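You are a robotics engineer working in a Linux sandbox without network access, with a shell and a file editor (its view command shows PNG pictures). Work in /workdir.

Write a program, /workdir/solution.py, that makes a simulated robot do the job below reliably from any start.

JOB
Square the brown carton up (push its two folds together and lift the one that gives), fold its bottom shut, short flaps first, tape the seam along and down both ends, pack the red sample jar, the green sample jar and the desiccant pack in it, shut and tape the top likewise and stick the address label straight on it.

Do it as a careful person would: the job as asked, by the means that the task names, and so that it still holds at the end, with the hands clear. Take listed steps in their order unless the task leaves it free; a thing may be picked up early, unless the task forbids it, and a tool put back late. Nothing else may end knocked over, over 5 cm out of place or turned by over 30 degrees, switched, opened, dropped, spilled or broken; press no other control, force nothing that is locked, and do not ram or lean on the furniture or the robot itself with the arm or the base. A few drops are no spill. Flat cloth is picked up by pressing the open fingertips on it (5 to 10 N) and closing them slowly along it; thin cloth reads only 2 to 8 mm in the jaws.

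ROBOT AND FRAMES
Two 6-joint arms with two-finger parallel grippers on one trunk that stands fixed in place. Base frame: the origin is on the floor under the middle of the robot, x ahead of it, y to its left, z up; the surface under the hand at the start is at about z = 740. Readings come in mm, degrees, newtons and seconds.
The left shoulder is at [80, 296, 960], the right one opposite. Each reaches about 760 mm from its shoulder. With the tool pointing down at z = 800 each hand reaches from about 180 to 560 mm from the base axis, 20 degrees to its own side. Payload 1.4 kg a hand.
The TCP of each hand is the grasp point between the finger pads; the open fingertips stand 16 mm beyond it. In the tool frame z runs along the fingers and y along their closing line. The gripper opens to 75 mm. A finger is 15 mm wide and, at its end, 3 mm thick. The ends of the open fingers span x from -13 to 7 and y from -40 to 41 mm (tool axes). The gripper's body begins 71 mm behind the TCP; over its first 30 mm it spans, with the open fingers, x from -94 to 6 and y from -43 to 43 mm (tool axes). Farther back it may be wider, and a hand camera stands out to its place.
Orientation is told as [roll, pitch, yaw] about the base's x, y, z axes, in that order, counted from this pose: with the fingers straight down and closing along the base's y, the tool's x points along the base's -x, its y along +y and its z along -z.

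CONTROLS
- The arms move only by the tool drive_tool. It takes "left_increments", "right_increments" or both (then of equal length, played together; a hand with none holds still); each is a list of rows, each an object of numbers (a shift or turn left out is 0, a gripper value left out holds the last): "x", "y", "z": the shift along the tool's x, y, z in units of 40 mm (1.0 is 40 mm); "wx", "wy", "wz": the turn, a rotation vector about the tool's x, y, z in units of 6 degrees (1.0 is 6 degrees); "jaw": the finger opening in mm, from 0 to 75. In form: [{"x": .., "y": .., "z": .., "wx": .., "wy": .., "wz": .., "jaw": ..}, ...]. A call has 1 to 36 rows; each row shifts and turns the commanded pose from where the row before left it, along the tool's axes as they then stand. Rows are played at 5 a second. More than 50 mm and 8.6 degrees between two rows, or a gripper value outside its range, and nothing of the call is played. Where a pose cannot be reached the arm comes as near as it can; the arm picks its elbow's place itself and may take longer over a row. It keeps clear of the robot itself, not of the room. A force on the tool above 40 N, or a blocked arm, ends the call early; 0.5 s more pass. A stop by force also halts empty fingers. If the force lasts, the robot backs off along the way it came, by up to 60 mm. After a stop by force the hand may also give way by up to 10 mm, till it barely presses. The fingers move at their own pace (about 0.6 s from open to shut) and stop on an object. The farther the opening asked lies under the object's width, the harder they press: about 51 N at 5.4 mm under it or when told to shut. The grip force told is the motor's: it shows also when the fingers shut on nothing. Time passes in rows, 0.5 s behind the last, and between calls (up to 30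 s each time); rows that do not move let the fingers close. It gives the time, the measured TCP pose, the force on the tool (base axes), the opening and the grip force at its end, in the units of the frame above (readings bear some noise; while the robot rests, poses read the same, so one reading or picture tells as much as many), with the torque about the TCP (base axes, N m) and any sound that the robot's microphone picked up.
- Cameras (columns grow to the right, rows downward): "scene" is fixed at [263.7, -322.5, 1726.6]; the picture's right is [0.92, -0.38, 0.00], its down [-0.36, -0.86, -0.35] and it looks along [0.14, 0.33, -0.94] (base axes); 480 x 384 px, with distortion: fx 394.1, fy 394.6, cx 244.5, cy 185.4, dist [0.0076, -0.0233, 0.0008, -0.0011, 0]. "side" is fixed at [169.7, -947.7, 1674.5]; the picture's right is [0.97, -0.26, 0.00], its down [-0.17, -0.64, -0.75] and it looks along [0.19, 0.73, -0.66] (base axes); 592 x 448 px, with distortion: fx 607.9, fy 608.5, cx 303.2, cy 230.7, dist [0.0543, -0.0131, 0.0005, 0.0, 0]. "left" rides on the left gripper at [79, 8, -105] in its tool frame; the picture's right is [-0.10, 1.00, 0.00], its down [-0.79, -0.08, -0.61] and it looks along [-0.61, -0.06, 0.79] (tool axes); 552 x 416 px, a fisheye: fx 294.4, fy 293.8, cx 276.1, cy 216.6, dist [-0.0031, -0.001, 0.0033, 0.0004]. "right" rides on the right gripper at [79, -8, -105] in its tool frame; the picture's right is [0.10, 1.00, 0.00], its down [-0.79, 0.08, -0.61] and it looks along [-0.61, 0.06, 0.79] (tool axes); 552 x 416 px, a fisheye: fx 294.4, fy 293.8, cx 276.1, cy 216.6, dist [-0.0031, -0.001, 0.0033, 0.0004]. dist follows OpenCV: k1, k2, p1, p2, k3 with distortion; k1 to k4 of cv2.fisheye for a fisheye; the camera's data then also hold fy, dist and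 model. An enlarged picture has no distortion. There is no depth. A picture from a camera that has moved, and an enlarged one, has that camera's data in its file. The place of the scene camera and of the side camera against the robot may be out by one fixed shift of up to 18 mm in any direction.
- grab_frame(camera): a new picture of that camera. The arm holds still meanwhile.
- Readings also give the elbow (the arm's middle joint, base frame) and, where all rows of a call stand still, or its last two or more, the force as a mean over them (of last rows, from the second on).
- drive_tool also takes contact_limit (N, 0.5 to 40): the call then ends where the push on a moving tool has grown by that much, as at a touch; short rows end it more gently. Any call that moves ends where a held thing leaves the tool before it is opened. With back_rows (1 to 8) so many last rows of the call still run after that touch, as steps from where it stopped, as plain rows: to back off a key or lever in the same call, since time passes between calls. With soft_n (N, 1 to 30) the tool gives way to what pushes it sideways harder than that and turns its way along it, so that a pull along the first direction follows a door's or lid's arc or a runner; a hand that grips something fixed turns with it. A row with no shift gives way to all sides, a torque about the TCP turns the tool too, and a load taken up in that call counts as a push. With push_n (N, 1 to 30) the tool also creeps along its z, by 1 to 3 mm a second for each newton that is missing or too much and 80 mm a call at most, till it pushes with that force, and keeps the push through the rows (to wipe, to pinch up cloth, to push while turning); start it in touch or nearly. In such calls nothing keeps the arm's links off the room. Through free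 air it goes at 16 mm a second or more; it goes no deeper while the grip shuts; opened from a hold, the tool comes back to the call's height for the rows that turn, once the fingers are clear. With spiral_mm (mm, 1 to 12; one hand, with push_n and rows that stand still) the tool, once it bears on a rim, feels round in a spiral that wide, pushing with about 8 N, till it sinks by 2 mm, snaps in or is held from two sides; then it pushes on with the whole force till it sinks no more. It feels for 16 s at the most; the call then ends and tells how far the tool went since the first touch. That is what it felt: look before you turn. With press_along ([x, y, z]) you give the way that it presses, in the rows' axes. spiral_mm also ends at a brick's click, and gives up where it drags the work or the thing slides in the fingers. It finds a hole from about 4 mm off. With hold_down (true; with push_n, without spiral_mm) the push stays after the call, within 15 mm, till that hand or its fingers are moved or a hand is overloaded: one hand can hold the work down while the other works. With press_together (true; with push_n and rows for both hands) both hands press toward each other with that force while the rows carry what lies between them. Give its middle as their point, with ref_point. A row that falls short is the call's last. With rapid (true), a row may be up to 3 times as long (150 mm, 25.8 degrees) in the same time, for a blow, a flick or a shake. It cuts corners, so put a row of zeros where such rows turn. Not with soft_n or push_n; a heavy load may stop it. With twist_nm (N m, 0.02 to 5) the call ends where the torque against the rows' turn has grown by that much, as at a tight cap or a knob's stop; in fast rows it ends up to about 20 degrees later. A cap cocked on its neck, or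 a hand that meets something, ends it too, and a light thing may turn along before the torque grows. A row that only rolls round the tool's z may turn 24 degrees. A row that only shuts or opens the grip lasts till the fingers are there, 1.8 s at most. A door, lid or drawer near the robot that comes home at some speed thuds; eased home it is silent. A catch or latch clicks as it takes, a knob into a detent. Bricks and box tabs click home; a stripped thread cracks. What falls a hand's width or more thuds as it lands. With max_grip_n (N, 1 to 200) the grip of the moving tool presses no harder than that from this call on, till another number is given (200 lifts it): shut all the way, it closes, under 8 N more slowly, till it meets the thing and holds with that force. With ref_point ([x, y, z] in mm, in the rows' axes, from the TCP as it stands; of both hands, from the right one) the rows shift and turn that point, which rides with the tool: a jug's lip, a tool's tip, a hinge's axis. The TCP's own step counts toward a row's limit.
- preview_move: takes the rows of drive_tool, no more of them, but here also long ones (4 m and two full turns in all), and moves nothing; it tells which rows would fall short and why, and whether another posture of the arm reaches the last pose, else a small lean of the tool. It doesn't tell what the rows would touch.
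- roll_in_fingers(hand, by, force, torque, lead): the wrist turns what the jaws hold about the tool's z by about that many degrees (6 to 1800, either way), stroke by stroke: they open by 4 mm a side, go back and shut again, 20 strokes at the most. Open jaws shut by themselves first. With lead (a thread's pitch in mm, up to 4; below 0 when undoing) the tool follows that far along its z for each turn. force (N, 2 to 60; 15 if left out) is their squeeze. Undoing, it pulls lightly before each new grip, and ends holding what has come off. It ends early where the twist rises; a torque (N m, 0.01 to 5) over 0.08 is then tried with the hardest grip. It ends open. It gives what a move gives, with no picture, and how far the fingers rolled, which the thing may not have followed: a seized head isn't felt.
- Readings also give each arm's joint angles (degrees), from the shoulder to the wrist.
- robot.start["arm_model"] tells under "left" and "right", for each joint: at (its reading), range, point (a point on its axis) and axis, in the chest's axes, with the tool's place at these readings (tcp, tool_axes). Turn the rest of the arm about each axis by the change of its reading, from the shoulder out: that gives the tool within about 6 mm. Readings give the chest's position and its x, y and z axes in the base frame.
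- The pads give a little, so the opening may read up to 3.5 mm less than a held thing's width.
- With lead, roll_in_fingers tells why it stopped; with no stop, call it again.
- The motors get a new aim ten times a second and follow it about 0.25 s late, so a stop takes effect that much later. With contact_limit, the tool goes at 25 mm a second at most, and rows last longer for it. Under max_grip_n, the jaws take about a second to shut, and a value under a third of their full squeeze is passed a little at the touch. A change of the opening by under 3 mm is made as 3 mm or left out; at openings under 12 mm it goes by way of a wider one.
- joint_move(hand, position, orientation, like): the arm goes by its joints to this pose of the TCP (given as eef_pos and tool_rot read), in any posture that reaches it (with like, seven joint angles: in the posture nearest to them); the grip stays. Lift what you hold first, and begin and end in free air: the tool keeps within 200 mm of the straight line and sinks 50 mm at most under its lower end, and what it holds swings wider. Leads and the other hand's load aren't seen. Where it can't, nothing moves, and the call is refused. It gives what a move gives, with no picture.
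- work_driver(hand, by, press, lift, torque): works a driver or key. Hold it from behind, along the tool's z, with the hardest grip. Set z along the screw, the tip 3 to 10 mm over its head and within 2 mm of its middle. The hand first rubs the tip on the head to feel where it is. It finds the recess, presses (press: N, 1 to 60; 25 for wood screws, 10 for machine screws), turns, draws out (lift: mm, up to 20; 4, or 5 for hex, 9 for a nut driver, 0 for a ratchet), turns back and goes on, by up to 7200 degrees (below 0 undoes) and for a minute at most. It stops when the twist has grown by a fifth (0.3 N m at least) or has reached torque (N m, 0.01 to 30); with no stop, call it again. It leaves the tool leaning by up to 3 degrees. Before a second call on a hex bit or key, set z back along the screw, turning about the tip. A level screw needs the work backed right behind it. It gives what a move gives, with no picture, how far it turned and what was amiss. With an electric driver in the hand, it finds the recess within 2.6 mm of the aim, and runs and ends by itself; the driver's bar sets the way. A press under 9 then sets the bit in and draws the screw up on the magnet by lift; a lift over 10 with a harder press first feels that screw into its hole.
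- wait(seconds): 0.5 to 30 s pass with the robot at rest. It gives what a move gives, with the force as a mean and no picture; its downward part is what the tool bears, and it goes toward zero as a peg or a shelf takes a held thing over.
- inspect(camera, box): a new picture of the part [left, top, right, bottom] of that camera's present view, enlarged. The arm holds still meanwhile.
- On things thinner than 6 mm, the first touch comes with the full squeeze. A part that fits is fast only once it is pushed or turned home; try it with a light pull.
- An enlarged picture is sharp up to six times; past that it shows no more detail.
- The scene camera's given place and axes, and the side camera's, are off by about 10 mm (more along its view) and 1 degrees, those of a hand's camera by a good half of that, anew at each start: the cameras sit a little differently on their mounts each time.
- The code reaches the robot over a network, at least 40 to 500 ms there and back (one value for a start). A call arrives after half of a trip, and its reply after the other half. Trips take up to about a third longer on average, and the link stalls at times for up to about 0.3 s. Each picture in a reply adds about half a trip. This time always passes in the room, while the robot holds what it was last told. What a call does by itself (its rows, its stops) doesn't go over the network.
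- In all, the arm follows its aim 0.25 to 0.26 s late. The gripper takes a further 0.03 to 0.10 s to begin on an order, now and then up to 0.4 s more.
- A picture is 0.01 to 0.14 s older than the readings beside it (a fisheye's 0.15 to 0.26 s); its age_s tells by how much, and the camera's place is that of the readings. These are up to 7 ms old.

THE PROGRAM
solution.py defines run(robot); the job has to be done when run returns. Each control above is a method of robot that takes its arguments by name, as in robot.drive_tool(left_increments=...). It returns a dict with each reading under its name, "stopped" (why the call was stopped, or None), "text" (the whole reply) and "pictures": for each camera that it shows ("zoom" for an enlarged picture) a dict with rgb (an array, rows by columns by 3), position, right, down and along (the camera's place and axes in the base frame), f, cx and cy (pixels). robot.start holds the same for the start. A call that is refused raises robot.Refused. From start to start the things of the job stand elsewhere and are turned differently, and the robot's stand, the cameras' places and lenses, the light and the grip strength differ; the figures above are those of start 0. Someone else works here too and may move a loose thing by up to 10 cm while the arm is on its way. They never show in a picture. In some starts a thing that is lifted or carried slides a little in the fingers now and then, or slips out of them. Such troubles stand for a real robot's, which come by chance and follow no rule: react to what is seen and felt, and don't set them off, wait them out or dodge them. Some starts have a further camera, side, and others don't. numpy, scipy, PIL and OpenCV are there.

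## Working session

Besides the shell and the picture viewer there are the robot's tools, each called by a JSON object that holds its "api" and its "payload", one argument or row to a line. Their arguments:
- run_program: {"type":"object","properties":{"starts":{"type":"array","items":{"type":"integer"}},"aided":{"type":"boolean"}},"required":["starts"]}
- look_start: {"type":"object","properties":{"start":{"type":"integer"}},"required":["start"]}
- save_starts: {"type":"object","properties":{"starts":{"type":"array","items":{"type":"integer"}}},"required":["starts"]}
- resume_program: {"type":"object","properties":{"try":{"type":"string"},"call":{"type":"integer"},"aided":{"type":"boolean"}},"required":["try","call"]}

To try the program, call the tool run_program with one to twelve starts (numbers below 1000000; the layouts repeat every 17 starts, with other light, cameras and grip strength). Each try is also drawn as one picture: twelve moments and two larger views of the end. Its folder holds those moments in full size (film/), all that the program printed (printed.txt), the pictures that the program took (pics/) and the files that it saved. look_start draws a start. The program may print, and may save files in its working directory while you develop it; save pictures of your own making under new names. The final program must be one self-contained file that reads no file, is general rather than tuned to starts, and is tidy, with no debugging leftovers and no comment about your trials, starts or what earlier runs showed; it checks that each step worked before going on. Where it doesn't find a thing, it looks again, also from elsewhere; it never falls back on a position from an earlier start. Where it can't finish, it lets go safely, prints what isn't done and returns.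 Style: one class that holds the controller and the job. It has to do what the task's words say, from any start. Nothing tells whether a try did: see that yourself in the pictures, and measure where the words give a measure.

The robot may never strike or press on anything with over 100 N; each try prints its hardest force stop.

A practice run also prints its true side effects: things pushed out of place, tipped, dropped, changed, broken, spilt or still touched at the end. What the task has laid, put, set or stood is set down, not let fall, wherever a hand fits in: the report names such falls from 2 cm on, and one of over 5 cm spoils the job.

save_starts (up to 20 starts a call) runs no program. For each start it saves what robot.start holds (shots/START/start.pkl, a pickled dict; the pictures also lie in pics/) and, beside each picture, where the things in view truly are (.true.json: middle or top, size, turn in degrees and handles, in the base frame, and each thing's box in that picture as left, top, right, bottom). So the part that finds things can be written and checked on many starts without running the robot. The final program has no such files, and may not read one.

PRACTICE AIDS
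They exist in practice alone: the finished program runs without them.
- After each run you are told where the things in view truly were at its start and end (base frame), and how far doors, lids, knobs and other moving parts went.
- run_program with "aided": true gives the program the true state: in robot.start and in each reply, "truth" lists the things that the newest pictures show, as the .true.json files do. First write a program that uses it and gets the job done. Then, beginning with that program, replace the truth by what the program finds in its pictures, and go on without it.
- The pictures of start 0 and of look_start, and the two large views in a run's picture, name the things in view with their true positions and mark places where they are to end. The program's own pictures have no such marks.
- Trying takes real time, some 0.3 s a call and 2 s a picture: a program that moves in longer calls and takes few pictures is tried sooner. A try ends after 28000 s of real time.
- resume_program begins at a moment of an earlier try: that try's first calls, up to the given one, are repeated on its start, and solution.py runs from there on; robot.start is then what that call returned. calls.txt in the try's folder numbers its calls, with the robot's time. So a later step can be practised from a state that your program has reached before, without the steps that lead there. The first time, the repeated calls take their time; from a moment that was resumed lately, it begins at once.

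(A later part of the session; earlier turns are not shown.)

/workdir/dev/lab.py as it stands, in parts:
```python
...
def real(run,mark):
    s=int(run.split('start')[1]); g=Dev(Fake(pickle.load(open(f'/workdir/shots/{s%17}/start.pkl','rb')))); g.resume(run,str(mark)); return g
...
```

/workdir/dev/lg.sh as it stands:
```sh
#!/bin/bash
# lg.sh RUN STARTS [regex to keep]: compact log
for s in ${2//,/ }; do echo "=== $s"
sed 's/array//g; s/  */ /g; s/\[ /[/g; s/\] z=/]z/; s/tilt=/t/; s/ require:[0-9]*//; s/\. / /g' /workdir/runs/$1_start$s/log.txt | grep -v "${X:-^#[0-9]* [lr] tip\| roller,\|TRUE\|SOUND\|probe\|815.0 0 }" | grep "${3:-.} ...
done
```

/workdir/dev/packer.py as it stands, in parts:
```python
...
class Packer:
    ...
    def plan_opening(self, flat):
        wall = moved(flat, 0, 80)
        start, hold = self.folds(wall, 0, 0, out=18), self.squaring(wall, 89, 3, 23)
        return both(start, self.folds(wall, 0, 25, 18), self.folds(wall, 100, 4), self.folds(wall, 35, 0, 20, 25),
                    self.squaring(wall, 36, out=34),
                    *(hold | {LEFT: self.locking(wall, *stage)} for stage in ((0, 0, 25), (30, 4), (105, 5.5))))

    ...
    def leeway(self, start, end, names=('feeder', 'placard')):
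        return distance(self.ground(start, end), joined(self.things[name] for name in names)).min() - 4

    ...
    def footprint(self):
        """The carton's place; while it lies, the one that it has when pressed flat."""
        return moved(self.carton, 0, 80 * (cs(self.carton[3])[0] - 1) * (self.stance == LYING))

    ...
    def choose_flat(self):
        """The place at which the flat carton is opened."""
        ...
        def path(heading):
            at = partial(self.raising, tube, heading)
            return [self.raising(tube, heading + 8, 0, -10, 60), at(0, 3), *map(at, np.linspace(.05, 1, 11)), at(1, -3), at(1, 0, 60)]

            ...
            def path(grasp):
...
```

```bash
cd /workdir; ls runs/099_start63 | head -40; sed -n 140,153p runs/099_start63/calls.txt | cut -c1-250; cat dev/hz.py
```

```text
at_106.pkl
at_130.pkl
at_141.pkl
at_152.pkl
at_163.pkl
at_174.pkl
at_185.pkl
at_196.pkl
at_207.pkl
at_218.pkl
at_229.pkl
at_240.pkl
at_251.pkl
at_45.pkl
at_95.pkl
at_end.pkl
calls.txt
film
film.png
log.txt
pics
printed.txt
prior_106.pkl
prior_130.pkl
prior_141.pkl
prior_152.pkl
prior_163.pkl
prior_174.pkl
prior_185.pkl
prior_196.pkl
prior_207.pkl
prior_218.pkl
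prior_229.pkl
prior_240.pkl
prior_251.pkl
prior_45.pkl
prior_95.pkl
shot_104.pkl
shot_105.pkl
shot_106.pkl
140 312.1 s grab_frame
141 312.3 s grab_frame
142 319.6 s drive_tool
143 323.3 s drive_tool
144 323.4 s grab_frame
145 323.5 s grab_frame
146 327.4 s drive_tool
147 329.0 s drive_tool
148 332.8 s drive_tool
149 337.0 s drive_tool
150 337.1 s inspect
151 337.2 s grab_frame
152 337.4 s grab_frame
153 344.7 s drive_tool
"practice harness around packer.Packer: logs, saved states, truth"
import pickle, builtins, copy, sys, traceback, time, os, warnings
import numpy as np
from packer import *
warnings.simplefilter('ignore'); np.set_printoptions(precision=1,suppress=True,linewidth=220)
def log(*a):
    with open('log.txt','a') as f: builtins.print(*a,file=f)
class Halt(BaseException): pass
def shot(run,n):
    n,p,t=pickle.load(open(f'/workdir/runs/{run}/shot_{n}.pkl','rb')); p['rgb']=cv2.imdecode(p.pop('png'),1); return Packer.develop(p,p['name'],p['joints'])
class Link:
    def __init__(s,robot): s.r=robot; s.start=robot.start; s.Refused=robot.Refused; s.n=0; s.truth={}; s.seen=[]; s.absorb(robot.start); s.t=0
    def absorb(s,r):
        if r.get('truth'): s.seen=[t['name'] for t in r['truth']]; s.truth.update({t['name'].replace('brown carton ','').replace('brown ',''):t|{'n':s.n} for t in r['truth']})
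    def __getattr__(s,k):
        def f(**a):
            r=getattr(s.r,k)(**a); s.n+=1; s.absorb(r); s.t=r.get('time_s',s.t); x=r.get('text','')
            if 'out of reach' in x: log(f'#{s.n} SHORT',' | '.join(l for l in x.split('\n') if 'out of reach' in l)[:400])
            if r.get('stopped'): log(f'#{s.n} STOP',r['stopped'][:150])
            for w in('sound','heard','microphone'):
                if w in x.lower(): log(f'#{s.n} SOUND',[l for l in x.split('\n') if w in l.lower()][0][:120]); break
            return r
        return f
class Dev(Packer):
    def __init__(g,robot): super().__init__(Link(robot)); g.shots=[]; g.slack=27
    def mark(g,name,quiet=False):
        d={k:v for k,v in g.__dict__.items() if k not in('robot','shots','clouds','loud','cameras','until','most')}; d['held']=d['held'] and (*d['held'][:2],None); d['reading']={k:v for k,v in g.reading.items() if k!='pictures'}
        pickle.dump((d,g.robot.n,g.robot.truth),open(f'at_{name}.pkl','wb')); quiet or log(f'== {name} call {g.robot.n} t={g.robot.t}')
    def resume(g,run,name):
        d,g.robot.n,g.robot.truth=pickle.load(open(f'/workdir/runs/{run}/at_{name}.pkl','rb')); g.__dict__.update(d); old=g.__dict__.pop('shut',None)
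        if old is not None:
            g.taped={INVERTED}|({UPRIGHT} if name=='tape2' else set()); g.tries[UPRIGHT,'press_long']=1; g.gun_home=vec(347,-570,10)
            if name=='tape2': g.expect(flaps=[90]*4)
        if type(g.robot.r).__name__=='Fake': g.robot.r.adopt(g)
    def parked(g,n):
        g.command=dict(PARKED); g.resync_targets(); g.robot.n=n; g.reading=g.robot.start
    def shoot(g,*a,**k):
        p=super().shoot(*a,**k); pickle.dump((g.robot.n,{k:v for k,v in p.items() if k not in('light','warm','hues','evidence','rgb')}|{'png':cv2.imencode('.png',p['rgb'])[1]},copy.deepcopy(g.robot.truth)),open(f'shot_{g.robot.n}.pkl','wb')); return p
    def T(g,n): return g.robot.truth.get(n)
    def mine(g,x):
        "a true place in the program's frame"
        true,pl=g.gauge; return moved(pl,*((vec(*x[:2],TABLE)-spot(true,(0,0,0)))@rz(true[2]))[:2],x[2]-true[2])
    def calibrate(g):
        super().calibrate(); t=g.T('carton')
        if t: g.gauge=moved((*t['centre'][:2],t['yaw']),80,0,90),g.carton[:3].copy(); log('gauge',g.gauge[1]-g.gauge[0])
    def angs(g,tag='',fresh=True):
        if not g.robot.truth: return
        if fresh: g.robot.grab_frame(camera='scene')
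        o=[''.join(w[0] for w in n.split())+'='+str(round(t['now'])) for n,t in sorted(g.robot.truth.items()) if 'now' in t and t['n']>=g.robot.n-2*(not fresh) and n not in('back wall','left wall') and (abs(t['now'])>3.5)]
        a,b,c=g.T('left wall'),g.T('right wall'),g.T('carton'); m=''
        if a and b and hasattr(g,'gauge'): m=(vec(*a['centre'])+b['centre'])/2; m=f"{g.mine((*m[:2],c['yaw']))} z={m[2]:.0f} tilt={c['tilt']}"+'?'*(min(a['n'],b['n'],c['n'])<g.robot.n-2)
        log(f'#{g.robot.n}',tag,*o,m)
    def locate(g,*a,**k):
        try: super().locate(*a,**k)
        finally: g.angs(f'seen {g.carton.round().astype(int)} |',False); g.mark(str(g.robot.n),True)
    def measure(g,cams):
        pickle.dump((g.stance,g.carton.copy(),g.rival),open(f'prior_{g.robot.n}.pkl','wb')); super().measure(cams)
    def peek(g,cam='side',at=None,r=220):
        if type(g.robot.r).__name__=='Fake': return
        if cam in HANDS or at is None: g.robot.grab_frame(camera=cam); return
        cam=cam if cam in g.given else 'scene'; g.mount.setdefault(cam,np.zeros(6)); Packer.shoot(g,cam,vec(*at),r)
    def st(g,h,tag=''):
        p,R=g.pose(h); t=g.target[h]; log(f"#{g.robot.n} {tag} {h[0]} tip={g.point(h)} e={p-t[0]} er={rotvec(R@t[1].T)} F={vec(*g.reading[h+'_ft_force'])} w={g.width(h)}")
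    def steps(g,*names):
        try:
            for n in names:
                if callable(n): n(g); g.mark(n.__name__)
                else: getattr(g,n.split(':')[0].rstrip('2'))(*n.split(':')[1:]); g.mark(n.replace(':','_'))
        except Exception as e: log('FAILED',repr(e),[f'{f.name}:{f.lineno}' for f in traceback.extract_tb(e.__traceback__)[1:]],'\n  ',traceback.extract_tb(e.__traceback__)[-1 if type(e)!=RuntimeError else max(-2,-len(traceback.extract_tb(e.__traceback__)))].line); g.mark('failed')
    until=None; most=99; troubles=0
    def next_step(g):
        s=super().next_step(); n=s.__name__ if s else 'done'; log(f'#{g.robot.n} t={g.robot.t:.0f} -> {n}')
        if g.until and g.until(g,n): raise Halt
        return s
    def go(g):
        import packer
        def pr(*a):
            e=sys.exc_info()[1]
            if e is None: return log(*a)
            log(f'#{g.robot.n} TROUBLE',str(e)[:140],' '.join(f'{f.name}:{f.lineno}' for f in traceback.extract_tb(e.__traceback__)[1:] if 'hz.py' not in f.filename)); g.troubles+=1; g.mark(f'trouble{g.robot.n}',True); g.snap()
            if g.troubles>g.most: raise Halt
        packer.print=pr
        try: g.work()
        except Halt: log('halted')
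        except Exception as e: log('CRASH',repr(e),[f'{f.name}:{f.lineno}' for f in traceback.extract_tb(e.__traceback__)[1:]])
        g.mark('end')
    def snap(g):
        if type(g.robot.r).__name__=='Fake': return
        g.peek('side',spot(g.carton,(0,0,100)) if g.carton is not None else None,330); g.angs('snap',False)
        for h in HANDS: g.st(h)
    def see_label(g,*a):
        p=super().see_label(*a); log('   label seen',p); return p
    def inspect_tape(g):
        import packer; a=packer.sample
        def f(im,px):
            v=a(im,px)
            if v.shape[1:]==(4,): log('   tape',(v@(-1,1,1,-1)*50).round().astype(int))
            return v
        packer.sample=f
        try: super().inspect_tape()
        finally: packer.sample=a
    loud=False
    def lock_tube(g):
        a=g.loud; g.loud=a or 1
        try: super().lock_tube()
        finally: g.loud=a
    def move(g,paths,**k):
        try: super().move(paths,**k)
        finally:
            if g.loud:
                f=sys._getframe(1); g.angs(f'{f.f_code.co_name}:{f.f_lineno}',g.loud>1) if g.loud>1 else 0
                for h in paths: g.st(h,f'{f.f_code.co_name}:{f.f_lineno}')
                if g.loud>2: g.peek('side',spot(g.carton,(0,0,HINGE.get(g.stance,60))),getattr(g,'pr',230))
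    def probe(g,at=None):
        if type(g.robot.r).__name__=='Fake': return
        f=sys._getframe(1); g.peek('side',spot(g.carton,(0,0,HINGE[g.stance]+40)) if at is None else at,getattr(g,'pr',230)); t=g.T('address label'); t and t['n']>=g.robot.n and len(g.taped)==2 and log('  label',g.mine((*t['centre'][:2],t['yaw'])),t['centre'][2],t.get('tilt'),t.get('size')); g.angs(f'probe {f.f_code.co_name}:{f.f_lineno}',False)
        for h in HANDS:
            if norm(g.command[h]-PARKED[h])>1: g.st(h)
        if g.grasp is not None and len(g.load[RIGHT]):
            at=(ROLLER-g.grasp[0])@g.grasp[1]; o=spot(g.carton,(0,0,HINGE[g.stance]+CARD)); C=rz(g.carton[2]); mine=[(g.point(RIGHT,(p-g.grasp[0])@g.grasp[1])-o)@C for p in(ROLLER,vec(93.5,18.2,0),vec(0,0,0))]
            log('   roller,centre,handle',*mine,'z axis',g.pose(RIGHT)[1]@g.grasp[1].T@EZ@C)
            t,a,b,c=g.T('blue tape gun'),g.T('left wall'),g.T('right wall'),g.T('carton')
            if t and t['n']>=g.robot.n-1:
                m=(vec(*a['centre'])+b['centre'])/2; m[2]=o[2]; C=rz(-35+wrap(c['yaw']+35,180))
                log('   TRUE centre,handle',*[(vec(*x)-m)@C for x in(t['centre'],*t.get('handles',[]))],'tilt',t['tilt'],'yaw',t['yaw'],c['yaw'])
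    def sight_gun(g,lifted):
        a=g.grasp
        try: super().sight_gun(lifted)
        finally: log('   sight',lifted,g.grasp[0],rotvec(g.grasp[1]@REVERSED[1].T),'was',a[0],rotvec(a[1]@REVERSED[1].T))
```

```bash
cd /workdir; sed -n 1,289p src/b_arm.py
```

```text
class Packer:
    """The arm controller, the vision and the job."""

    def __init__(self, robot):
        self.robot = robot
        self.reading = robot.start
        self.given = {name: {k: v for k, v in picture.items() if k != 'rgb'} | {'size': picture['rgb'].shape[1::-1]}
                      for name, picture in robot.start['pictures'].items()}
        self.offset = {hand: np.zeros(6) for hand in HANDS}
        self.base = {hand: (SHOULDER[hand], np.eye(3)) for hand in HANDS}
        self.mount = {name: np.zeros(6) for name in (*HANDS, 'scene')}
        self.jaw = {hand: robot.start[hand + '_grip_width'] for hand in HANDS}
        self.load = {hand: np.zeros((0, 3)) for hand in HANDS}
        self.things = {'anything': box((500, 0, TABLE), 0, (400, 700, 80)),
                       'wall': box((400, 700, 1000), 0, (600, 130, 600))}
        self.place, self.held, self.grasp, self.gun_home = {}, None, None, None
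        self.stance, self.carton, self.rival = LYING, None, None
        self.near_edge, self.stations, self.slack = None, {}, None
        self.strength, self.packed, self.stroked, self.taped, self.labelled = 25, [], False, set(), None
        self.tries = Counter()
        self.cameras, self.clouds = [], {}
        self.random = np.random.default_rng(0)
        self.command, self.target = {}, {}
        self.resync()

    # ---- readings and motion

    def joints(self, hand):
        return np.delete(vec(*self.reading[hand + '_joint angles']), 2)

    def pose(self, hand, q=None):
        """Where the tool truly stands at these joint readings, or now."""
        if q is None:
            q = self.joints(hand) + FLEX * (self.joints(hand) - self.command[hand])
        q = q + self.offset[hand]
        position, axes = forward(hand, q + yielding(hand, q)[0])[:2]
        origin, tilt = self.base[hand]
        return origin + tilt @ (position - SHOULDER[hand]), tilt @ axes

    def point(self, hand, at=TIP):
        position, axes = self.pose(hand)
        return position + axes @ at

    def width(self, hand):
        return self.reading[hand + '_grip_width']

    def miss(self, hand):
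        """How far the fingertips are from their waypoint."""
        return norm(self.point(hand) - self.target[hand][0] - self.target[hand][1] @ TIP)

    def resync(self, hands=HANDS):
        """After a stop the commanded pose is the measured one."""
        for hand in hands:
            self.command[hand] = self.joints(hand)
            self.target[hand] = (*self.pose(hand), np.zeros(6))

    def solve(self, hand, waypoint):
        """Joint command for a waypoint, and its margin to the arm's limits."""
        position, axes, wrench = waypoint
        origin, tilt = self.base[hand]
        q, spare = inverse(hand, SHOULDER[hand] + (position - origin) @ tilt, tilt.T @ axes)
        sag, give = yielding(hand, q, wrench)
        q = q - sag - self.offset[hand]
        both = np.array([q, q + give])
        return q + give, min((both - JOINT_LOW).min(), (JOINT_HIGH - both).min(), both[:, 2].min() - 20, spare)

    def drive(self, **arguments):
        self.reading = self.robot.drive_tool(**arguments)
        halted = [hand for hand in HANDS if self.reading['stopped'] or hand + ' hand out of reach' in self.reading['text']]
        if halted:
            self.resync(halted)
            raise RuntimeError(self.reading['stopped'] or 'a move fell short')

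    def play(self, paths, jaw=None):
        """Play equally long lists of joint commands."""
        jaw = jaw if isinstance(jaw, dict) else dict.fromkeys(paths, jaw)
        for first in range(0, len(next(iter(paths.values()))), 36):
            arguments = {}
            for hand, path in paths.items():
                poses = [forward(hand, q)[:2] for q in (self.command[hand], *path[first:first + 36])]
                rows = [dict(zip(('x', 'y', 'z', 'wx', 'wy', 'wz'),
                                 np.r_[(b[0] - a[0]) @ a[1] / 40, rotvec(a[1].T @ b[1]) / 6].tolist()))
                        for a, b in zip(poses, poses[1:])]
                if jaw.get(hand) is not None:
                    self.jaw[hand] = rows[0]['jaw'] = float(jaw[hand])
                arguments[hand + '_increments'] = rows
                self.command[hand] = path[first:first + 36][-1]
            self.drive(**arguments)

    @staticmethod
    def rows_between(hand, q0, q1, step, turn):
        a, b = forward(hand, q0), forward(hand, q1)
        return max(norm(b[0] - a[0]) / step, norm(rotvec(a[1].T @ b[1])) / turn)

    def move(self, paths, step=15, turn=6, hold=0, jaw=None):
        """Take the hands together through their waypoints along straight lines."""
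        paths = {hand: path if isinstance(path, list) else [path] for hand, path in paths.items()}
        commands = {hand: [] for hand in paths}
        for leg in zip(*paths.values()):
            ends = {hand: (self.target[hand], end) for hand, end in zip(paths, leg)}
            count = 1 + int(max(max(norm(b[0] - a[0]) / step, norm(rotvec(a[1].T @ b[1])) / turn,
                                    self.rows_between(hand, self.solve(hand, a)[0], self.solve(hand, b)[0], 2 * step, 6))
                                for hand, (a, b) in ends.items()))
            for hand, (a, b) in ends.items():
                swing = rotvec(a[1].T @ b[1])
                for f in np.arange(1, count + 1) / count:
                    q, margin = self.solve(hand, (a[0] + (b[0] - a[0]) * f, a[1] @ turned(swing * f),
                                                  a[2] + (b[2] - a[2]) * f))
                    if margin < 0:
                        self.resync_targets()
                        raise RuntimeError(f'the {hand} hand cannot reach {b[0].round()}')
                    commands[hand].append(q)
                self.target[hand] = b
        self.play({hand: path + path[-1:] * hold for hand, path in commands.items()}, jaw)

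    def resync_targets(self):
        for hand in HANDS:
            self.target[hand] = (*self.pose(hand, self.command[hand]), np.zeros(6))

    def nudge(self, hand, shift, **options):
        """Move by a shift, and stop pushing."""
        self.move({hand: (self.target[hand][0] + shift, self.target[hand][1], np.zeros(6))}, **options)

    def grip(self, hand, opening, **options):
        self.jaw[hand] = opening
        self.drive(**{hand + '_increments': [{'jaw': float(opening)}] * 2}, **options)

    def release(self, hand, opening):
        self.load[hand], self.held = np.zeros((0, 3)), None
        self.grip(hand, opening, max_grip_n=200)

    def pinch_card(self, hand):
        self.grip(hand, 0)
        require(1.5 < self.width(hand) < 8, 'the flap is not in the fingers')

    # ---- clearance and routes

    def cloud(self, opening):
        """Points on the hand's surface, in the tool frame."""
        opening = 5 * round(opening / 5)
        if opening not in self.clouds:
            points = []
            for z in (16, 6, -6, -18, -32, -45, -58):
                heel = np.interp(-z, [-16, 8, 27, 38, 45], [-8, -33, -57, -79, -100])
                half = opening / 2 + np.interp(-z, [-16, 4, 25, 60], [3, 7, 25, 25])
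                points += [(x, y, z) for x in np.linspace(heel, 2, 2 + int(-heel / 22))
                           for y in {half, -half, opening / 2, -opening / 2}]
            points += [(x, y, z) for x in np.linspace(-94, 6, 6) for y in np.linspace(-48, 48, 5) for z in (-71, -101)]
            points += [(33 * cs(a)[0] - 44, 33 * cs(a)[1], z) for z in (-120, -145, -170) for a in range(0, 360, 45)]
            points += [(x, y, z) for x in (65, 95) for y in (-22, 22) for z in (-95, -125)]
            points += [(79 - 100 * f, 0, -115 - 20 * f) for f in np.linspace(0, 1, 6)]
            self.clouds[opening] = np.array(points)
        return self.clouds[opening]

    def body(self, hand, waypoint=None, q=None, opening=None):
        """Points on the hand, on its load and along the arm, and the hand's clearance to its own arm."""
        if q is None:
            q = self.joints(hand) if waypoint is None else self.solve(hand, (*waypoint[:2], np.zeros(6)))[0]
        position, axes = self.pose(hand, q)
        places = forward(hand, q + self.offset[hand])[2]
        cloud, load = (position + points @ axes.T
                       for points in (self.cloud(self.jaw[hand] if opening is None else opening), self.load[hand]))
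        arm = [places[k] + (places[k + 1] - places[k]) * i / n for k, n in ((1, 5), (2, 6), (3, 2)) for i in range(n)]
        points = np.r_[cloud, load]
        own = min(off_line(points, places[0] - 100 * EZ, places[0]) - 65, off_line(points, *places[1:3]) - 45)
        return cloud, load, np.array([*arm, places[4]]), own

    @staticmethod
    def apart(a, b):
        """Clearance between two bodies, less the margins that the robot itself insists on."""
        parts = product(zip(a, (7, -5, 66)), zip(b, (7, -5, 66)))
        return min(cdist(u, v).min(initial=np.inf) - r - s for (u, r), (v, s) in parts)

    @staticmethod
    def gaps(body, things):
        """Clearance of a body to the table, to the robot itself and to each thing."""
        points, radii = np.r_[body[:3]], np.repeat([0, 0, BALL], [len(part) for part in body[:3]])
        gaps = [(distance(points, thing) - radii).min() for thing in (STAND, *things)]
        return vec((points[:, 2] - radii).min() - TABLE, min(body[3], gaps[0]), *gaps[1:])

    def route(self, hand, goal, margin):
        """Joint waypoints of a free path, or None; near its ends it may be as tight as they are."""
        other = joined(self.body(OTHER[hand], q=q)[:3] for q in (None, self.command[OTHER[hand]]))
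        start, weight = self.command[hand], vec(8, 8, 6, 4, 3, 2)

        def length(a, b):
            return norm((b - a) * weight)

        def gaps(q):
            body = self.body(hand, q=q)
            return np.r_[self.gaps(body, self.things.values()), self.apart(body, other)]

        def free(q):
            lengths = length(q, vec(start, goal))
            if lengths.min() > 25 and ((q < JOINT_LOW + 2).any() or (q > JOINT_HIGH - 2).any() or q[2] < 20):
                return False
            return (gaps(q) >= np.minimum(margin, (ends - 3 + .1 * lengths[:, None]).min(0))).all()

        def clear(a, b):
            count = int(length(a, b) / 20) + 1
            return all(free(a + (b - a) * (i + 1) / count) for i in self.random.permutation(count))

        def shortened(path):
            skip = next(k for k in range(len(path) - 1, 0, -1) if k == 1 or clear(path[0], path[k]))
            return [path[0], path[-1]] if skip == len(path) - 1 else [path[0], *shortened(path[skip:])]

        ends = np.array([gaps(start), gaps(goal)])
        if clear(start, goal):
            return [start, goal]
        trees, found = ([[start]], [[goal]]), []
        for k in range(1200):
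            spread = self.random.uniform(15, 75 + k / 6) / weight
            lure = start + (goal - start) * self.random.random() + self.random.normal(size=6) * spread
            branch = min(trees[k % 2], key=lambda path: length(path[-1], lure))
            q = branch[-1] + (lure - branch[-1]) * min(1, self.random.uniform(40, 400) / length(branch[-1], lure))
            if free(q) and clear(branch[-1], q):
                trees[k % 2].append([*branch, q])
                other_end = min(trees[1 - k % 2], key=lambda path: length(path[-1], q))
                if clear(q, other_end[-1]):
                    found.append(shortened([*branch, q, *other_end[::-1]][::1 - k % 2 * 2]))
            if len(found) > 5 or found and k > 150:
                return min(found, key=lambda path: sum(map(length, path, path[1:])))

    def transit(self, hand, waypoint, jaw=None, step=40):
        """Go through free air to a waypoint."""
        goal, margin = self.solve(hand, waypoint)
        if margin < 0:
            raise RuntimeError(f'the {hand} hand cannot reach {waypoint[0].round()}')
        if jaw is not None:
            self.jaw[hand] = max(jaw, self.jaw[hand])
        path, commands = self.route(hand, goal, 25) or self.route(hand, goal, 14) or self.route(hand, goal, 6), []
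        require(path, f'no free way for the {hand} hand')
        for a, b in zip(path, path[1:]):
            probe = np.linspace(a, b, 13)
            count = 1 + int(12 * max(self.rows_between(hand, u, v, step, 8) for u, v in zip(probe, probe[1:])))
            commands += [*np.linspace(a, b, count + 1)[1:], b]
        self.target[hand] = waypoint
        self.play({hand: commands}, jaw)

    def room(self, paths, without=('carton',), opening=None, enough=-np.inf, beside=()):
        """The least reach margin, in degrees, or half clearance along the hands' waypoints."""
        least = min(self.solve(hand, waypoint)[1] for hand, path in paths.items() for waypoint in path)
        things = [*beside, *(boxes for name, boxes in self.things.items() if name not in without)]
        idle = [self.body(hand, q=PARKED[hand], opening=75) for hand in HANDS if hand not in paths]
        for moment in zip(*paths.values()):
            if least < enough:
                break
            bodies = [self.body(hand, waypoint, opening=opening) for hand, waypoint in zip(paths, moment)]
            for body in bodies:
                gaps = self.gaps(body, things)
                least = min(least, gaps[1:].min() / 2, gaps[0] + 18)
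            least = min(least, self.apart(*bodies, *idle) / 2 - 15 * len(idle))
        return least

    def best(self, options, plan, good=8, least=0, **settings):
        """The first of the options whose plan has room enough, else the one with the most, else None."""
        best = None
        for option in options:
            room = self.room(plan(option), enough=least, **settings)
            if room > least:
                best, least = option, room
            if least >= good:
                break
        return best

    def choose(self, options, plan, **settings):
        option = self.best(options, plan, **settings)
        require(option is not None, 'no posture fits')
        return option

    def park(self, *hands):
        """Take the hands aside, to where their cameras watch the carton."""
        for hand in hands or sorted(HANDS, key=lambda hand: -self.point(hand)[2]):
            if norm(self.command[hand] - PARKED[hand]) > 1:
                self.transit(hand, (*self.pose(hand, PARKED[hand]), np.zeros(6)))

    def approach(self, waypoints, jaw):
        """Bring the hands up to the carton, and make sure that it is still in its place."""
        for hand, waypoint in waypoints.items():
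            self.transit(hand, waypoint, jaw[hand] if isinstance(jaw, dict) else jaw)
        self.glance(*waypoints)

    def anchor(self, hand):
        """Make the robot's own commanded pose equal to ours."""
        position, axes = forward(hand, self.command[hand])[:2]
        angles = Rotation.from_matrix(axes @ DOWN).as_euler('xyz', degrees=True)
        self.reading = self.robot.joint_move(hand=hand, position=position.tolist(), orientation=angles.tolist(),
                                             like=np.insert(self.command[hand], 2, 0).tolist())
```

```bash
cd /workdir; ls runs/099_start63/pics | head -80 | tr '\n' ' '; sed -n 150,166p runs/099_start63/calls.txt; cat dev/lab.py; cat dev/shw.py
```

```text
000_left.json 000_left.png 000_right.json 000_right.png 000_scene.json 000_scene.png 000_side.json 000_side.png 006_scene.json 006_scene.png 009_left.json 009_left.png 011_left.json 011_left.png 014_left.json 014_left.png 016_left.json 016_left.png 019_left.json 019_left.png 021_left.json 021_left.png 024_left.json 024_left.png 026_left.json 026_left.png 029_right.json 029_right.png 031_right.json 031_right.png 033_right.json 033_right.png 037_right.json 037_right.png 039_right.json 039_right.png 042_right.json 042_right.png 044_right.json 044_right.png 047_right.json 047_right.png 048_zoom.json 048_zoom.png 049_zoom.json 049_zoom.png 052_right.json 052_right.png 054_zoom.json 054_zoom.png 055_left.json 055_left.png 056_right.json 056_right.png 059_right.json 059_right.png 061_right.json 061_right.png 073_right.json 073_right.png 077_left.json 077_left.png 081_right.json 081_right.png 093_left.json 093_left.png 095_left.json 095_left.png 109_left.json 109_left.png 110_right.json 110_right.png 116_zoom.json 116_zoom.png 117_left.json 117_left.png 118_right.json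 118_right.png 122_left.json 122_left.png 150 337.1 s inspect
151 337.2 s grab_frame
152 337.4 s grab_frame
153 344.7 s drive_tool
154 348.4 s drive_tool
155 348.4 s grab_frame
156 348.6 s grab_frame
157 352.5 s drive_tool
158 354.1 s drive_tool
159 357.7 s drive_tool
160 362.0 s drive_tool
161 362.1 s inspect
162 362.2 s grab_frame
163 362.4 s grab_frame
164 369.7 s drive_tool
165 373.4 s drive_tool
166 373.5 s grab_frame
import sys; sys.path.insert(0,'/workdir/dev')
from dry import *
import hz; hz.log=print
def mk(s=0):
    Dry.S=s; Dry.t0=0; g=Dry(Fake(pickle.load(open(f'/workdir/shots/{s}/start.pkl','rb')))); g.calibrate(); g.survey(); return g
def mg(g,h,W): return ' '.join(f'{g.solve(h,w)[1]:3.0f}' for w in W)
def lim(g,h,w):
    q,m=g.solve(h,w); return f'{m:.0f}:{q.round().astype(int)}'
def real(run,mark):
    s=int(run.split('start')[1]); g=Dev(Fake(pickle.load(open(f'/workdir/shots/{s%17}/start.pkl','rb')))); g.resume(run,str(mark)); return g
def shots(run): return sorted(int(f.split('_')[-1][:-4]) for f in glob.glob(f'/workdir/runs/{run}/shot_*.pkl'))
def marks(run): return sorted(int(f.split('_')[-1][:-4]) for f in glob.glob(f'/workdir/runs/{run}/at_[0-9]*.pkl'))
NAMES=dict(red='red sample jar',green='green sample jar',pack='desiccant pack',gun='blue tape gun',label='address label')
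def truth(run,n): return pickle.load(open(f'/workdir/runs/{run}/shot_{n}.pkl','rb'))[2]
def tplace(g,run,n,name):
    t=truth(run,n).get(NAMES[name]); return (g.mine((*t['centre'][:2],t['yaw'])).round(),t['n']) if t else None
def draw(g,c,*states):
    im=c['rgb'][...,::-1].copy()
    for st,col in zip(states,((0,255,0),(0,0,255))):
        for P in corners(g.boards(st)): cv2.polylines(im,[cv2.convexHull(project(c,P).astype(np.int32))],True,col)
    return im
import sys; sys.path.insert(0,"/workdir/dev")
from lab import *
cols=int(sys.argv[1]); ims=[]
for a in sys.argv[2:]:
    run,ns=a.split(':')
    for n in ns.split(','):
        im=cv2.resize(hz.shot(run,int(n))['rgb'][...,::-1],(552,416),interpolation=cv2.INTER_AREA); cv2.putText(im,f'{run} {n}',(5,18),0,.6,(0,255,255),2); ims.append(im)
while len(ims)%cols: ims.append(ims[0]*0)
cv2.imwrite('/tmp/m.png',np.vstack([np.hstack(ims[i:i+cols]) for i in range(0,len(ims),cols)]))
```

View /workdir/runs/099_start63/film.png

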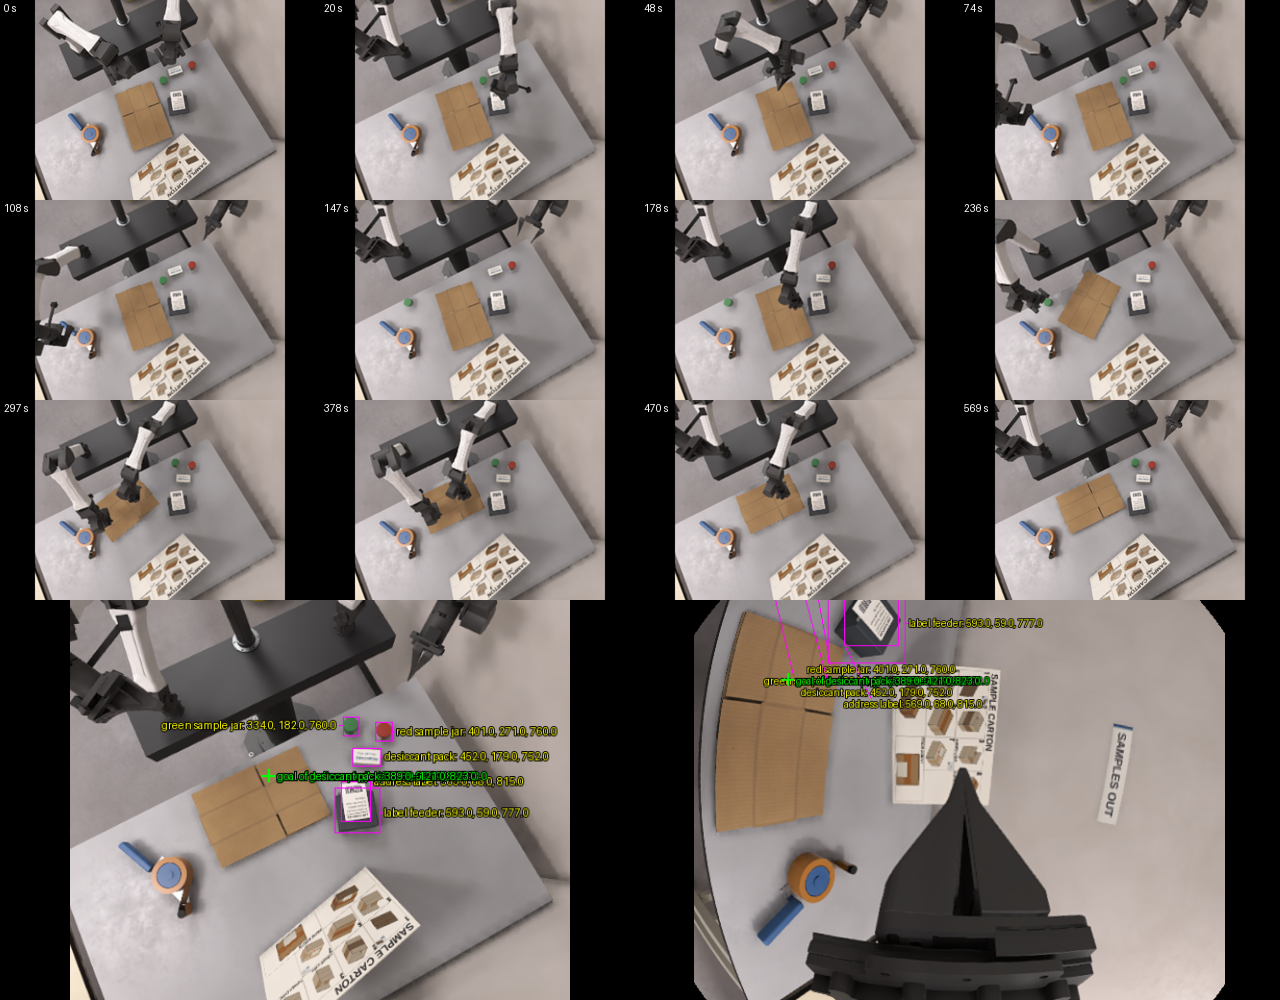

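```bash
cd /workdir; cat > /tmp/a.py <<'X'
import sys; sys.path.insert(0,"/workdir/dev")
from lab import *
g=real('099_start63',163)
print(g.carton, g.choose_flat(), g.near_edge, g.place)
def room(place, without=('gun', *GOODS)):
    return round(g.room(g.plan_opening(place), ('carton', *without), 0),1), round(g.leeway(place, place),1)
print('now',room(g.footprint()))
for x in (445,460,430):
  for a in (0,-10,10):
    print(x,a,[ (y,*room(vec(x,y,a),())) for y in range(-260,-180,15)])
X
python3 /tmp/a.py
```

```text
[ 430.9 -203.3   -1.2    1.1    0.2    3.8    0.1    0.3] [ 430. -200.    0.] 270.0 {'label': array([564.5,  67. , -18.4]), 'red': array([396., 271.,   0.]), 'green': array([330., 180.,  30.]), 'pack': array([450., 180.,  60.]), 'gun': array([ 396.5, -608. ,   23.3])}
now (np.float64(3.5), np.float64(12.8))
445 0 [(-260, np.float64(-6.0), np.float64(60.8)), (-245, np.float64(-2.5), np.float64(46.5)), (-230, np.float64(1.1), np.float64(32.3)), (-215, np.float64(0.7), np.float64(18.1)), (-200, np.float64(0.2), np.float64(3.8)), (-185, np.float64(2.4), np.float64(-10.4))]
445 -10 [(-260, np.float64(-5.5), np.float64(74.6)), (-245, np.float64(-5.5), np.float64(60.3)), (-230, np.float64(-6.1), np.float64(46.1)), (-215, np.float64(-5.5), np.float64(31.8)), (-200, np.float64(-5.5), np.float64(17.6)), (-185, np.float64(-6.9), np.float64(3.4))]
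445 10 [(-260, np.float64(-7.0), np.float64(53.8)), (-245, np.float64(-3.5), np.float64(39.6)), (-230, np.float64(-0.2), np.float64(25.4)), (-215, np.float64(-0.4), np.float64(11.1)), (-200, np.float64(-0.5), np.float64(-3.1)), (-185, np.float64(-0.7), np.float64(-17.3))]
460 0 [(-260, np.float64(-6.0), np.float64(56.0)), (-245, np.float64(-5.5), np.float64(41.8)), (-230, np.float64(-4.2), np.float64(27.6)), (-215, np.float64(-1.9), np.float64(13.3)), (-200, np.float64(-4.0), np.float64(-0.9)), (-185, np.float64(-4.0), np.float64(-15.1))]
460 -10 [(-260, np.float64(-7.3), np.float64(71.6)), (-245, np.float64(-10.5), np.float64(56.7)), (-230, np.float64(-8.8), np.float64(41.9)), (-215, np.float64(-8.1), np.float64(27.2)), (-200, np.float64(-8.1), np.float64(12.9)), (-185, np.float64(-7.0), np.float64(-1.4))]
460 10 [(-260, np.float64(-8.1), np.float64(49.1)), (-245, np.float64(-4.5), np.float64(34.9)), (-230, np.float64(1.8), np.float64(20.6)), (-215, np.float64(4.2), np.float64(6.4)), (-200, np.float64(4.1), np.float64(-7.8)), (-185, np.float64(2.2), np.float64(-19.0))]
430 0 [(-260, np.float64(-6.0), np.float64(65.5)), (-245, np.float64(0.5), np.float64(51.3)), (-230, np.float64(1.0), np.float64(37.1)), (-215, np.float64(5.9), np.float64(22.8)), (-200, np.float64(7.1), np.float64(8.6)), (-185, np.float64(4.9), np.float64(-5.6))]
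430 -10 [(-260, np.float64(-3.8), np.float64(79.3)), (-245, np.float64(-5.5), np.float64(65.0)), (-230, np.float64(-5.8), np.float64(50.8)), (-215, np.float64(-5.2), np.float64(36.6)), (-200, np.float64(-4.5), np.float64(22.3)), (-185, np.float64(-5.0), np.float64(8.1))]
430 10 [(-260, np.float64(-6.8), np.float64(58.6)), (-245, np.float64(-6.8), np.float64(44.3)), (-230, np.float64(-6.8), np.float64(30.1)), (-215, np.float64(-6.8), np.float64(15.9)), (-200, np.float64(-6.8), np.float64(1.6)), (-185, np.float64(-6.8), np.float64(-8.8))]
```

```bash
cd /workdir; W=200 bash dev/lg.sh 099 60 'seen\|TROUBLE\|tape \|sight\|->' | cut -c1-170 | head -120; ls runs/099_start53/shot_1[0-4]*
```

```text
=== 60
 >calibrate >survey
#45 seen [502 -271 -4 1 1 0 1 0] |  >open_flat
#80 seen [452 -203 -2 1 1 0 1 0] |  >open_flat
#91 seen [446 -228 0 1 1 1 1 0] |  >open_flat
#97 TROUBLE stopped in row 12 (left hand): the force on the tool passed its limit at 40 N (the readings are from after the stop); the commanded pose is open_flat:1224 ope
#108 seen [443 -224 0 1 1 1 1 -1] | [441.6 -223.6 -90.4]z746 t0? >open_flat
#124 seen [442 -208 0 34 2 0 2 2] | [440.5 -207.2 -89.4]z788 t0? >lock_tube
#144 seen [445 -143 1 86 0 56 0 1] | lbf=56 rw=86 [442.8 -142.6 -89.4]z824 t0 >stand_up
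#156 seen [441 -225 87 95 2 58 -3 0] | lbf=56 rw=85 [438.7 -224.7 -93.4]z871 t90 >fold_short
#168 seen [445 -224 87 93 -1 88 0 93] | lbf=93 rbf=95 rw=88 [443.1 -223.6 -93.4]z871 t90 >fold_far
#186 seen [451 -228 87 93 40 85 -1 85] | bbf=38 lbf=94 rbf=95 rw=88 [450.2 -227.6 -93.4]z871 t90 >fold_near
#200 seen [460 -135 144 93 39 80 40 88] | bbf=37 fbf=39 lbf=89 rbf=88 [458.2 -133 -35.4]z871 t90? >press_long
#211 seen [454 -136 -34 93 51 90 51 88] | bbf=50 fbf=49 lbf=89 rbf=90 rw=88 [452.7 -134.5 -34.4]z871 t90 >tape
 sight False [35.8 0 7.2] [0 0.2 -0 ] was [35 0 0.] [0 0.2 -0 ]
 sight True [35 -0.6 7.2] [0 -0.4 -0 ] was [35.8 0 7.2] [0 0.2 -0 ]
#271 seen [459 -136 -33 93 90 90 90 90] | bbf=90 fbf=90 lbf=90 rbf=90 [456.2 -136.5 -33.4]z871 t90? >inspect_tape
 tape [35 33 36 32]
 tape [96 89 94 95]
 tape [77 74 74 74 73 75 73 74 73 73 73 72 71 71 70 70 70 70 71]
#277 seen [459 -137 -33 93 90 90 90 90] | bbf=90 fbf=90 lbf=90 rbf=90 [456.2 -136.5 -33.4]z871 t90? >roll_quarter
#294 seen [541 -145 -35 95 90 90 90 90] | lbf=90 [538.3 -146.1 55.6]z858 t88? >roll_quarter
#311 seen [454 -142 -34 88 2 1 2 2] | [452.3 -141 145.6]z792 t90? >pack
#327 seen [453 -142 -34 88 2 1 1 2] | [452.3 -141 145.6]z792 t90? >pack
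#342 seen [453 -142 -34 88 2 0 2 2] | [452.3 -141 145.6]z792 t90? >pack
#358 seen [454 -142 -34 88 1 1 2 1] | [452.3 -141 145.6]z792 t90? >pack
#369 seen [459 -229 91 88 2 2 1 1] | [457.7 -227 91.6]z792 t90?
#384 seen [459 -229 91 88 2 1 1 2] | [457.7 -227 91.6]z792 t90? >pack
#400 seen [459 -228 91 88 0 2 4 1] | [457.7 -227 91.6]z792 t90? >fold_short
#411 seen [459 -228 91 88 0 80 1 77] | ltf=70 rtf=74 [457.7 -227 91.6]z792 t90? >fold_far
#429 seen [463 -235 90 87 40 88 0 90] | btf=37 ltf=83 rtf=89 [460.7 -232.4 90.6]z792 t90? >fold_near
#443 seen [459 -141 144 91 31 85 40 92] | btf=29 ftf=38 rtf=86 [411.5 -209 143.6]z792 t90? >press_long
#454 seen [454 -141 -34 90 52 92 52 88] | btf=49 ftf=48 rtf=87 [452.7 -140 145.6]z792 t90? >tape
 sight False [32.8 0.4 10.9] [0 -0 -0.] was [35 0 0.] [0 -0 -0.]
 sight True [33.9 -0.2 10.9] [0 -1.9 -0 ] was [32.8 0.4 10.9] [0 -0 -0.]
#503 seen [456 -141 -35 91 90 90 90 90] | ftf=90 rtf=90 [454.7 -140 144.6]z792 t90? >inspect_tape
 tape [34 35 35 37]
 tape [74 66 69 75]
 tape [1 0 -1 -1 -1 -1 0 0 -1 -1 0 -2 -1 -1 -2 -1 -2 9 75]
#509 seen [456 -141 -35 91 90 90 90 90] | ftf=90 rtf=90 [454.7 -140 144.6]z792 t90? >tape
 sight False [33.5 0 14.1] [0 0.1 -0 ] was [35 0 0.] [0 0.1 -0 ]
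 sight True [34.2 -0.8 14.1] [0 -0.8 -0 ] was [33.5 0 14.1] [0 0.1 -0 ]
#558 seen [458 -141 -35 91 90 90 90 90] | ftf=90 rtf=90 [456.8 -140.5 144.6]z792 t90? >inspect_tape
 tape [34 35 35 34]
 tape [74 71 68 67]
 tape [-1 -1 -1 -1 -1 -1 0 -2 -1 -2 -1 -1 -2 -1 50 71 71 71 72]
#564 seen [458 -141 -35 91 90 90 90 90] | ftf=90 rtf=90 [456.8 -140.5 144.6]z792 t90? >tape
 sight False [32.8 0 13.4] [0 0 -0.] was [35 0 0.] [0 0 -0.]
 sight True [34.2 -0.2 13.4] [0 -1.5 0 ] was [32.8 0 13.4] [0 0 -0.]
#613 seen [459 -143 -35 91 90 90 90 90] | ftf=90 rtf=90 [458.3 -142 144.6]z792 t90? >inspect_tape
 tape [35 36 35 37]
 tape [73 68 72 64]
 tape [0 -1 0 0 -1 -2 0 -1 -1 -2 -1 -1 -2 -2 51 72 70 72 74]
#619 seen [459 -143 -35 91 90 90 90 90] | ftf=90 rtf=90 [458.3 -142 144.6]z792 t90? >tape
 sight False [28.6 0 11.2] [0 0.3 -0 ] was [35 0 0.] [0 0.3 -0 ]
 sight True [30.9 -0.8 11.2] [0 -2.2 0 ] was [28.6 0 11.2] [0 0.3 -0 ]
#668 seen [461 -144 -36 90 90 90 90 90] | ftf=90 rtf=90 [459.8 -142.9 144.6]z792 t90? >inspect_tape
 tape [35 37 35 36]
 tape [69 65 65 68]
 tape [1 -1 -1 0 -1 -1 -1 -1 -1 -1 -2 0 -2 -1 50 72 72 70 73]
#674 seen [461 -144 -36 90 90 90 90 90] | ftf=90 rtf=90 [459.8 -142.9 144.6]z792 t90? >tape
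 sight False [30.9 -0.8 11.2] [0 0.4 0 ] was [35 0 0.] [0 0.4 0 ]
 sight True [32.8 -0.9 11.2] [-0 -1.2 -0 ] was [30.9 -0.8 11.2] [0 0.4 0 ]
#723 seen [463 -146 -36 90 90 90 90 90] | ftf=90 rtf=90 [461.8 -145.4 144.6]z792 t90? >inspect_tape
 tape [33 35 35 36]
 tape [72 71 67 68]
 tape [0 0 -1 -1 -1 -1 -1 -1 -1 -1 0 -2 -1 -2 50 74 72 71 73]
#729 seen [463 -146 -36 91 90 90 90 90] | ftf=90 rtf=90 [461.8 -145.4 144.6]z792 t90? >tape
 sight False [29.4 -0.6 13.1] [0 0 -0.] was [35 0 0.] [0 0 -0.]
 sight True [29.8 -0.9 13.1] [0 -3.7 -0 ] was [29.4 -0.6 13.1] [0 0 -0.]
#778 seen [464 -147 -36 91 90 90 90 90] | ftf=90 rtf=90 [463.3 -145.9 143.6]z792 t90? >inspect_tape
 tape [33 34 34 35]
 tape [73 69 71 70]
 tape [0 0 -1 -1 -1 -1 -1 -1 -1 -1 -1 -1 -2 -1 50 72 71 72 74]
#784 seen [464 -147 -36 91 90 90 90 90] | ftf=90 rtf=90 [463.3 -145.9 143.6]z792 t90? >tape
 sight False [31.2 0 11.6] [-0 0 0.] was [35 0 0.] [-0 0 0.]
 sight True [32.4 -0.8 11.6] [0 -0.9 0 ] was [31.2 0 11.6] [-0 0 0.]
#833 seen [466 -147 -36 90 90 90 90 90] | ftf=90 rtf=90 [465.3 -146.9 143.6]z792 t90? >inspect_tape
 tape [34 35 34 35]
 tape [70 72 67 64]
 tape [0 -1 -1 -1 0 -1 0 -1 -1 -1 -2 -1 -2 -1 50 71 70 70 73]
#839 seen [466 -148 -36 90 90 90 90 90] | ftf=90 rtf=90 [465.3 -146.9 143.6]z792 t90? >tape
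 sight False [30.5 0 12.8] [0 0.1 0 ] was [35 0 0.] [0 0.1 0 ]
 sight True [32 -1.3 12.8] [0 -0.5 0 ] was [30.5 0 12.8] [0 0.1 0 ]
#888 seen [467 -148 -36 90 90 90 90 90] | ftf=90 rtf=90 [466.3 -147.4 143.6]z792 t90? >inspect_tape
 tape [34 34 34 35]
 tape [73 68 72 67]
 tape [0 0 -1 0 -1 -1 -1 -1 -1 -1 -1 -2 -1 -1 52 72 71 71 74]
#894 seen [467 -148 -36 90 90 90 90 90] | ftf=90 rtf=90 [466.3 -147.4 143.6]z792 t90? >tape
 sight False [30.9 -0.8 16.6] [0 -0.6 -0 ] was [35 0 0.] [0 -0.6 -0 ]
#905 TROUBLE the gun has slid in the fingers tape:1499 sight_gun:1421
#920 seen [467 -146 -37 90 90 90 90 90] | ftf=90 rtf=90 [466.8 -145.9 142.6]z792 t90? >tape
#931 seen [463 -133 -32 90 90 90 90 90] | ftf=90 rtf=90 [462.2 -131.9 147.6]z792 t90?
 sight False [33.5 0 8.1] [-0 0.3 -0 ] was [35 0 0.] [-0 0.3 -0 ]
 sight True [34.2 -0.6 8.1] [0 -0.6 -0 ] was [33.5 0 8.1] [-0 0.3 -0 ]
#980 seen [467 -134 -32 90 90 90 90 90] | ftf=90 rtf=90 [465.7 -132.9 147.6]z792 t90? >inspect_tape
 tape [31 31 30 30]
 tape [68 66 62 66]
 tape [75 74 75 73 73 74 72 75 73 73 71 72 72 71 71 72 72 72 73]
#986 seen [467 -134 -32 90 90 90 90 90] | ftf=90 rtf=90 [465.7 -132.9 147.6]z792 t90? >stick_label
#999 seen [455 -229 -34 90 90 90 90 90] | btf=90 ftf=90 rtf=90 rw=89 [454.7 -228.5 145.6]z792 t90?
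 label seen [11 1 0.]
#1018 seen [455 -229 -34 90 90 90 90 90] | btf=90 ftf=90 rtf=90 rw=89 [454.7 -228.5 145.6]z792 t90? >press_label
 label seen [-2 -2 0.]
#1033 seen [455 -229 -34 90 90 90 90 90] | btf=90 ftf=90 rtf=90 rw=89 [454.7 -228 145.6]z792 t90? >return_gun
#1050 seen [455 -229 -34 90 90 90 90 90] | btf=90 ftf=90 rtf=90 rw=89 [454.7 -228 145.6]z792 t90? >done
runs/099_start53/shot_105.pkl
runs/099_start53/shot_106.pkl
runs/099_start53/shot_107.pkl
runs/099_start53/shot_11.pkl
runs/099_start53/shot_110.pkl
runs/099_start53/shot_111.pkl
runs/099_start53/shot_124.pkl
runs/099_start53/shot_125.pkl
runs/099_start53/shot_126.pkl
runs/099_start53/shot_129.pkl
runs/099_start53/shot_13.pkl
runs/099_start53/shot_130.pkl
runs/099_start53/shot_143.pkl
runs/099_start53/shot_144.pkl
runs/099_start53/shot_145.pkl
runs/099_start53/shot_148.pkl
runs/099_start53/shot_149.pkl
```

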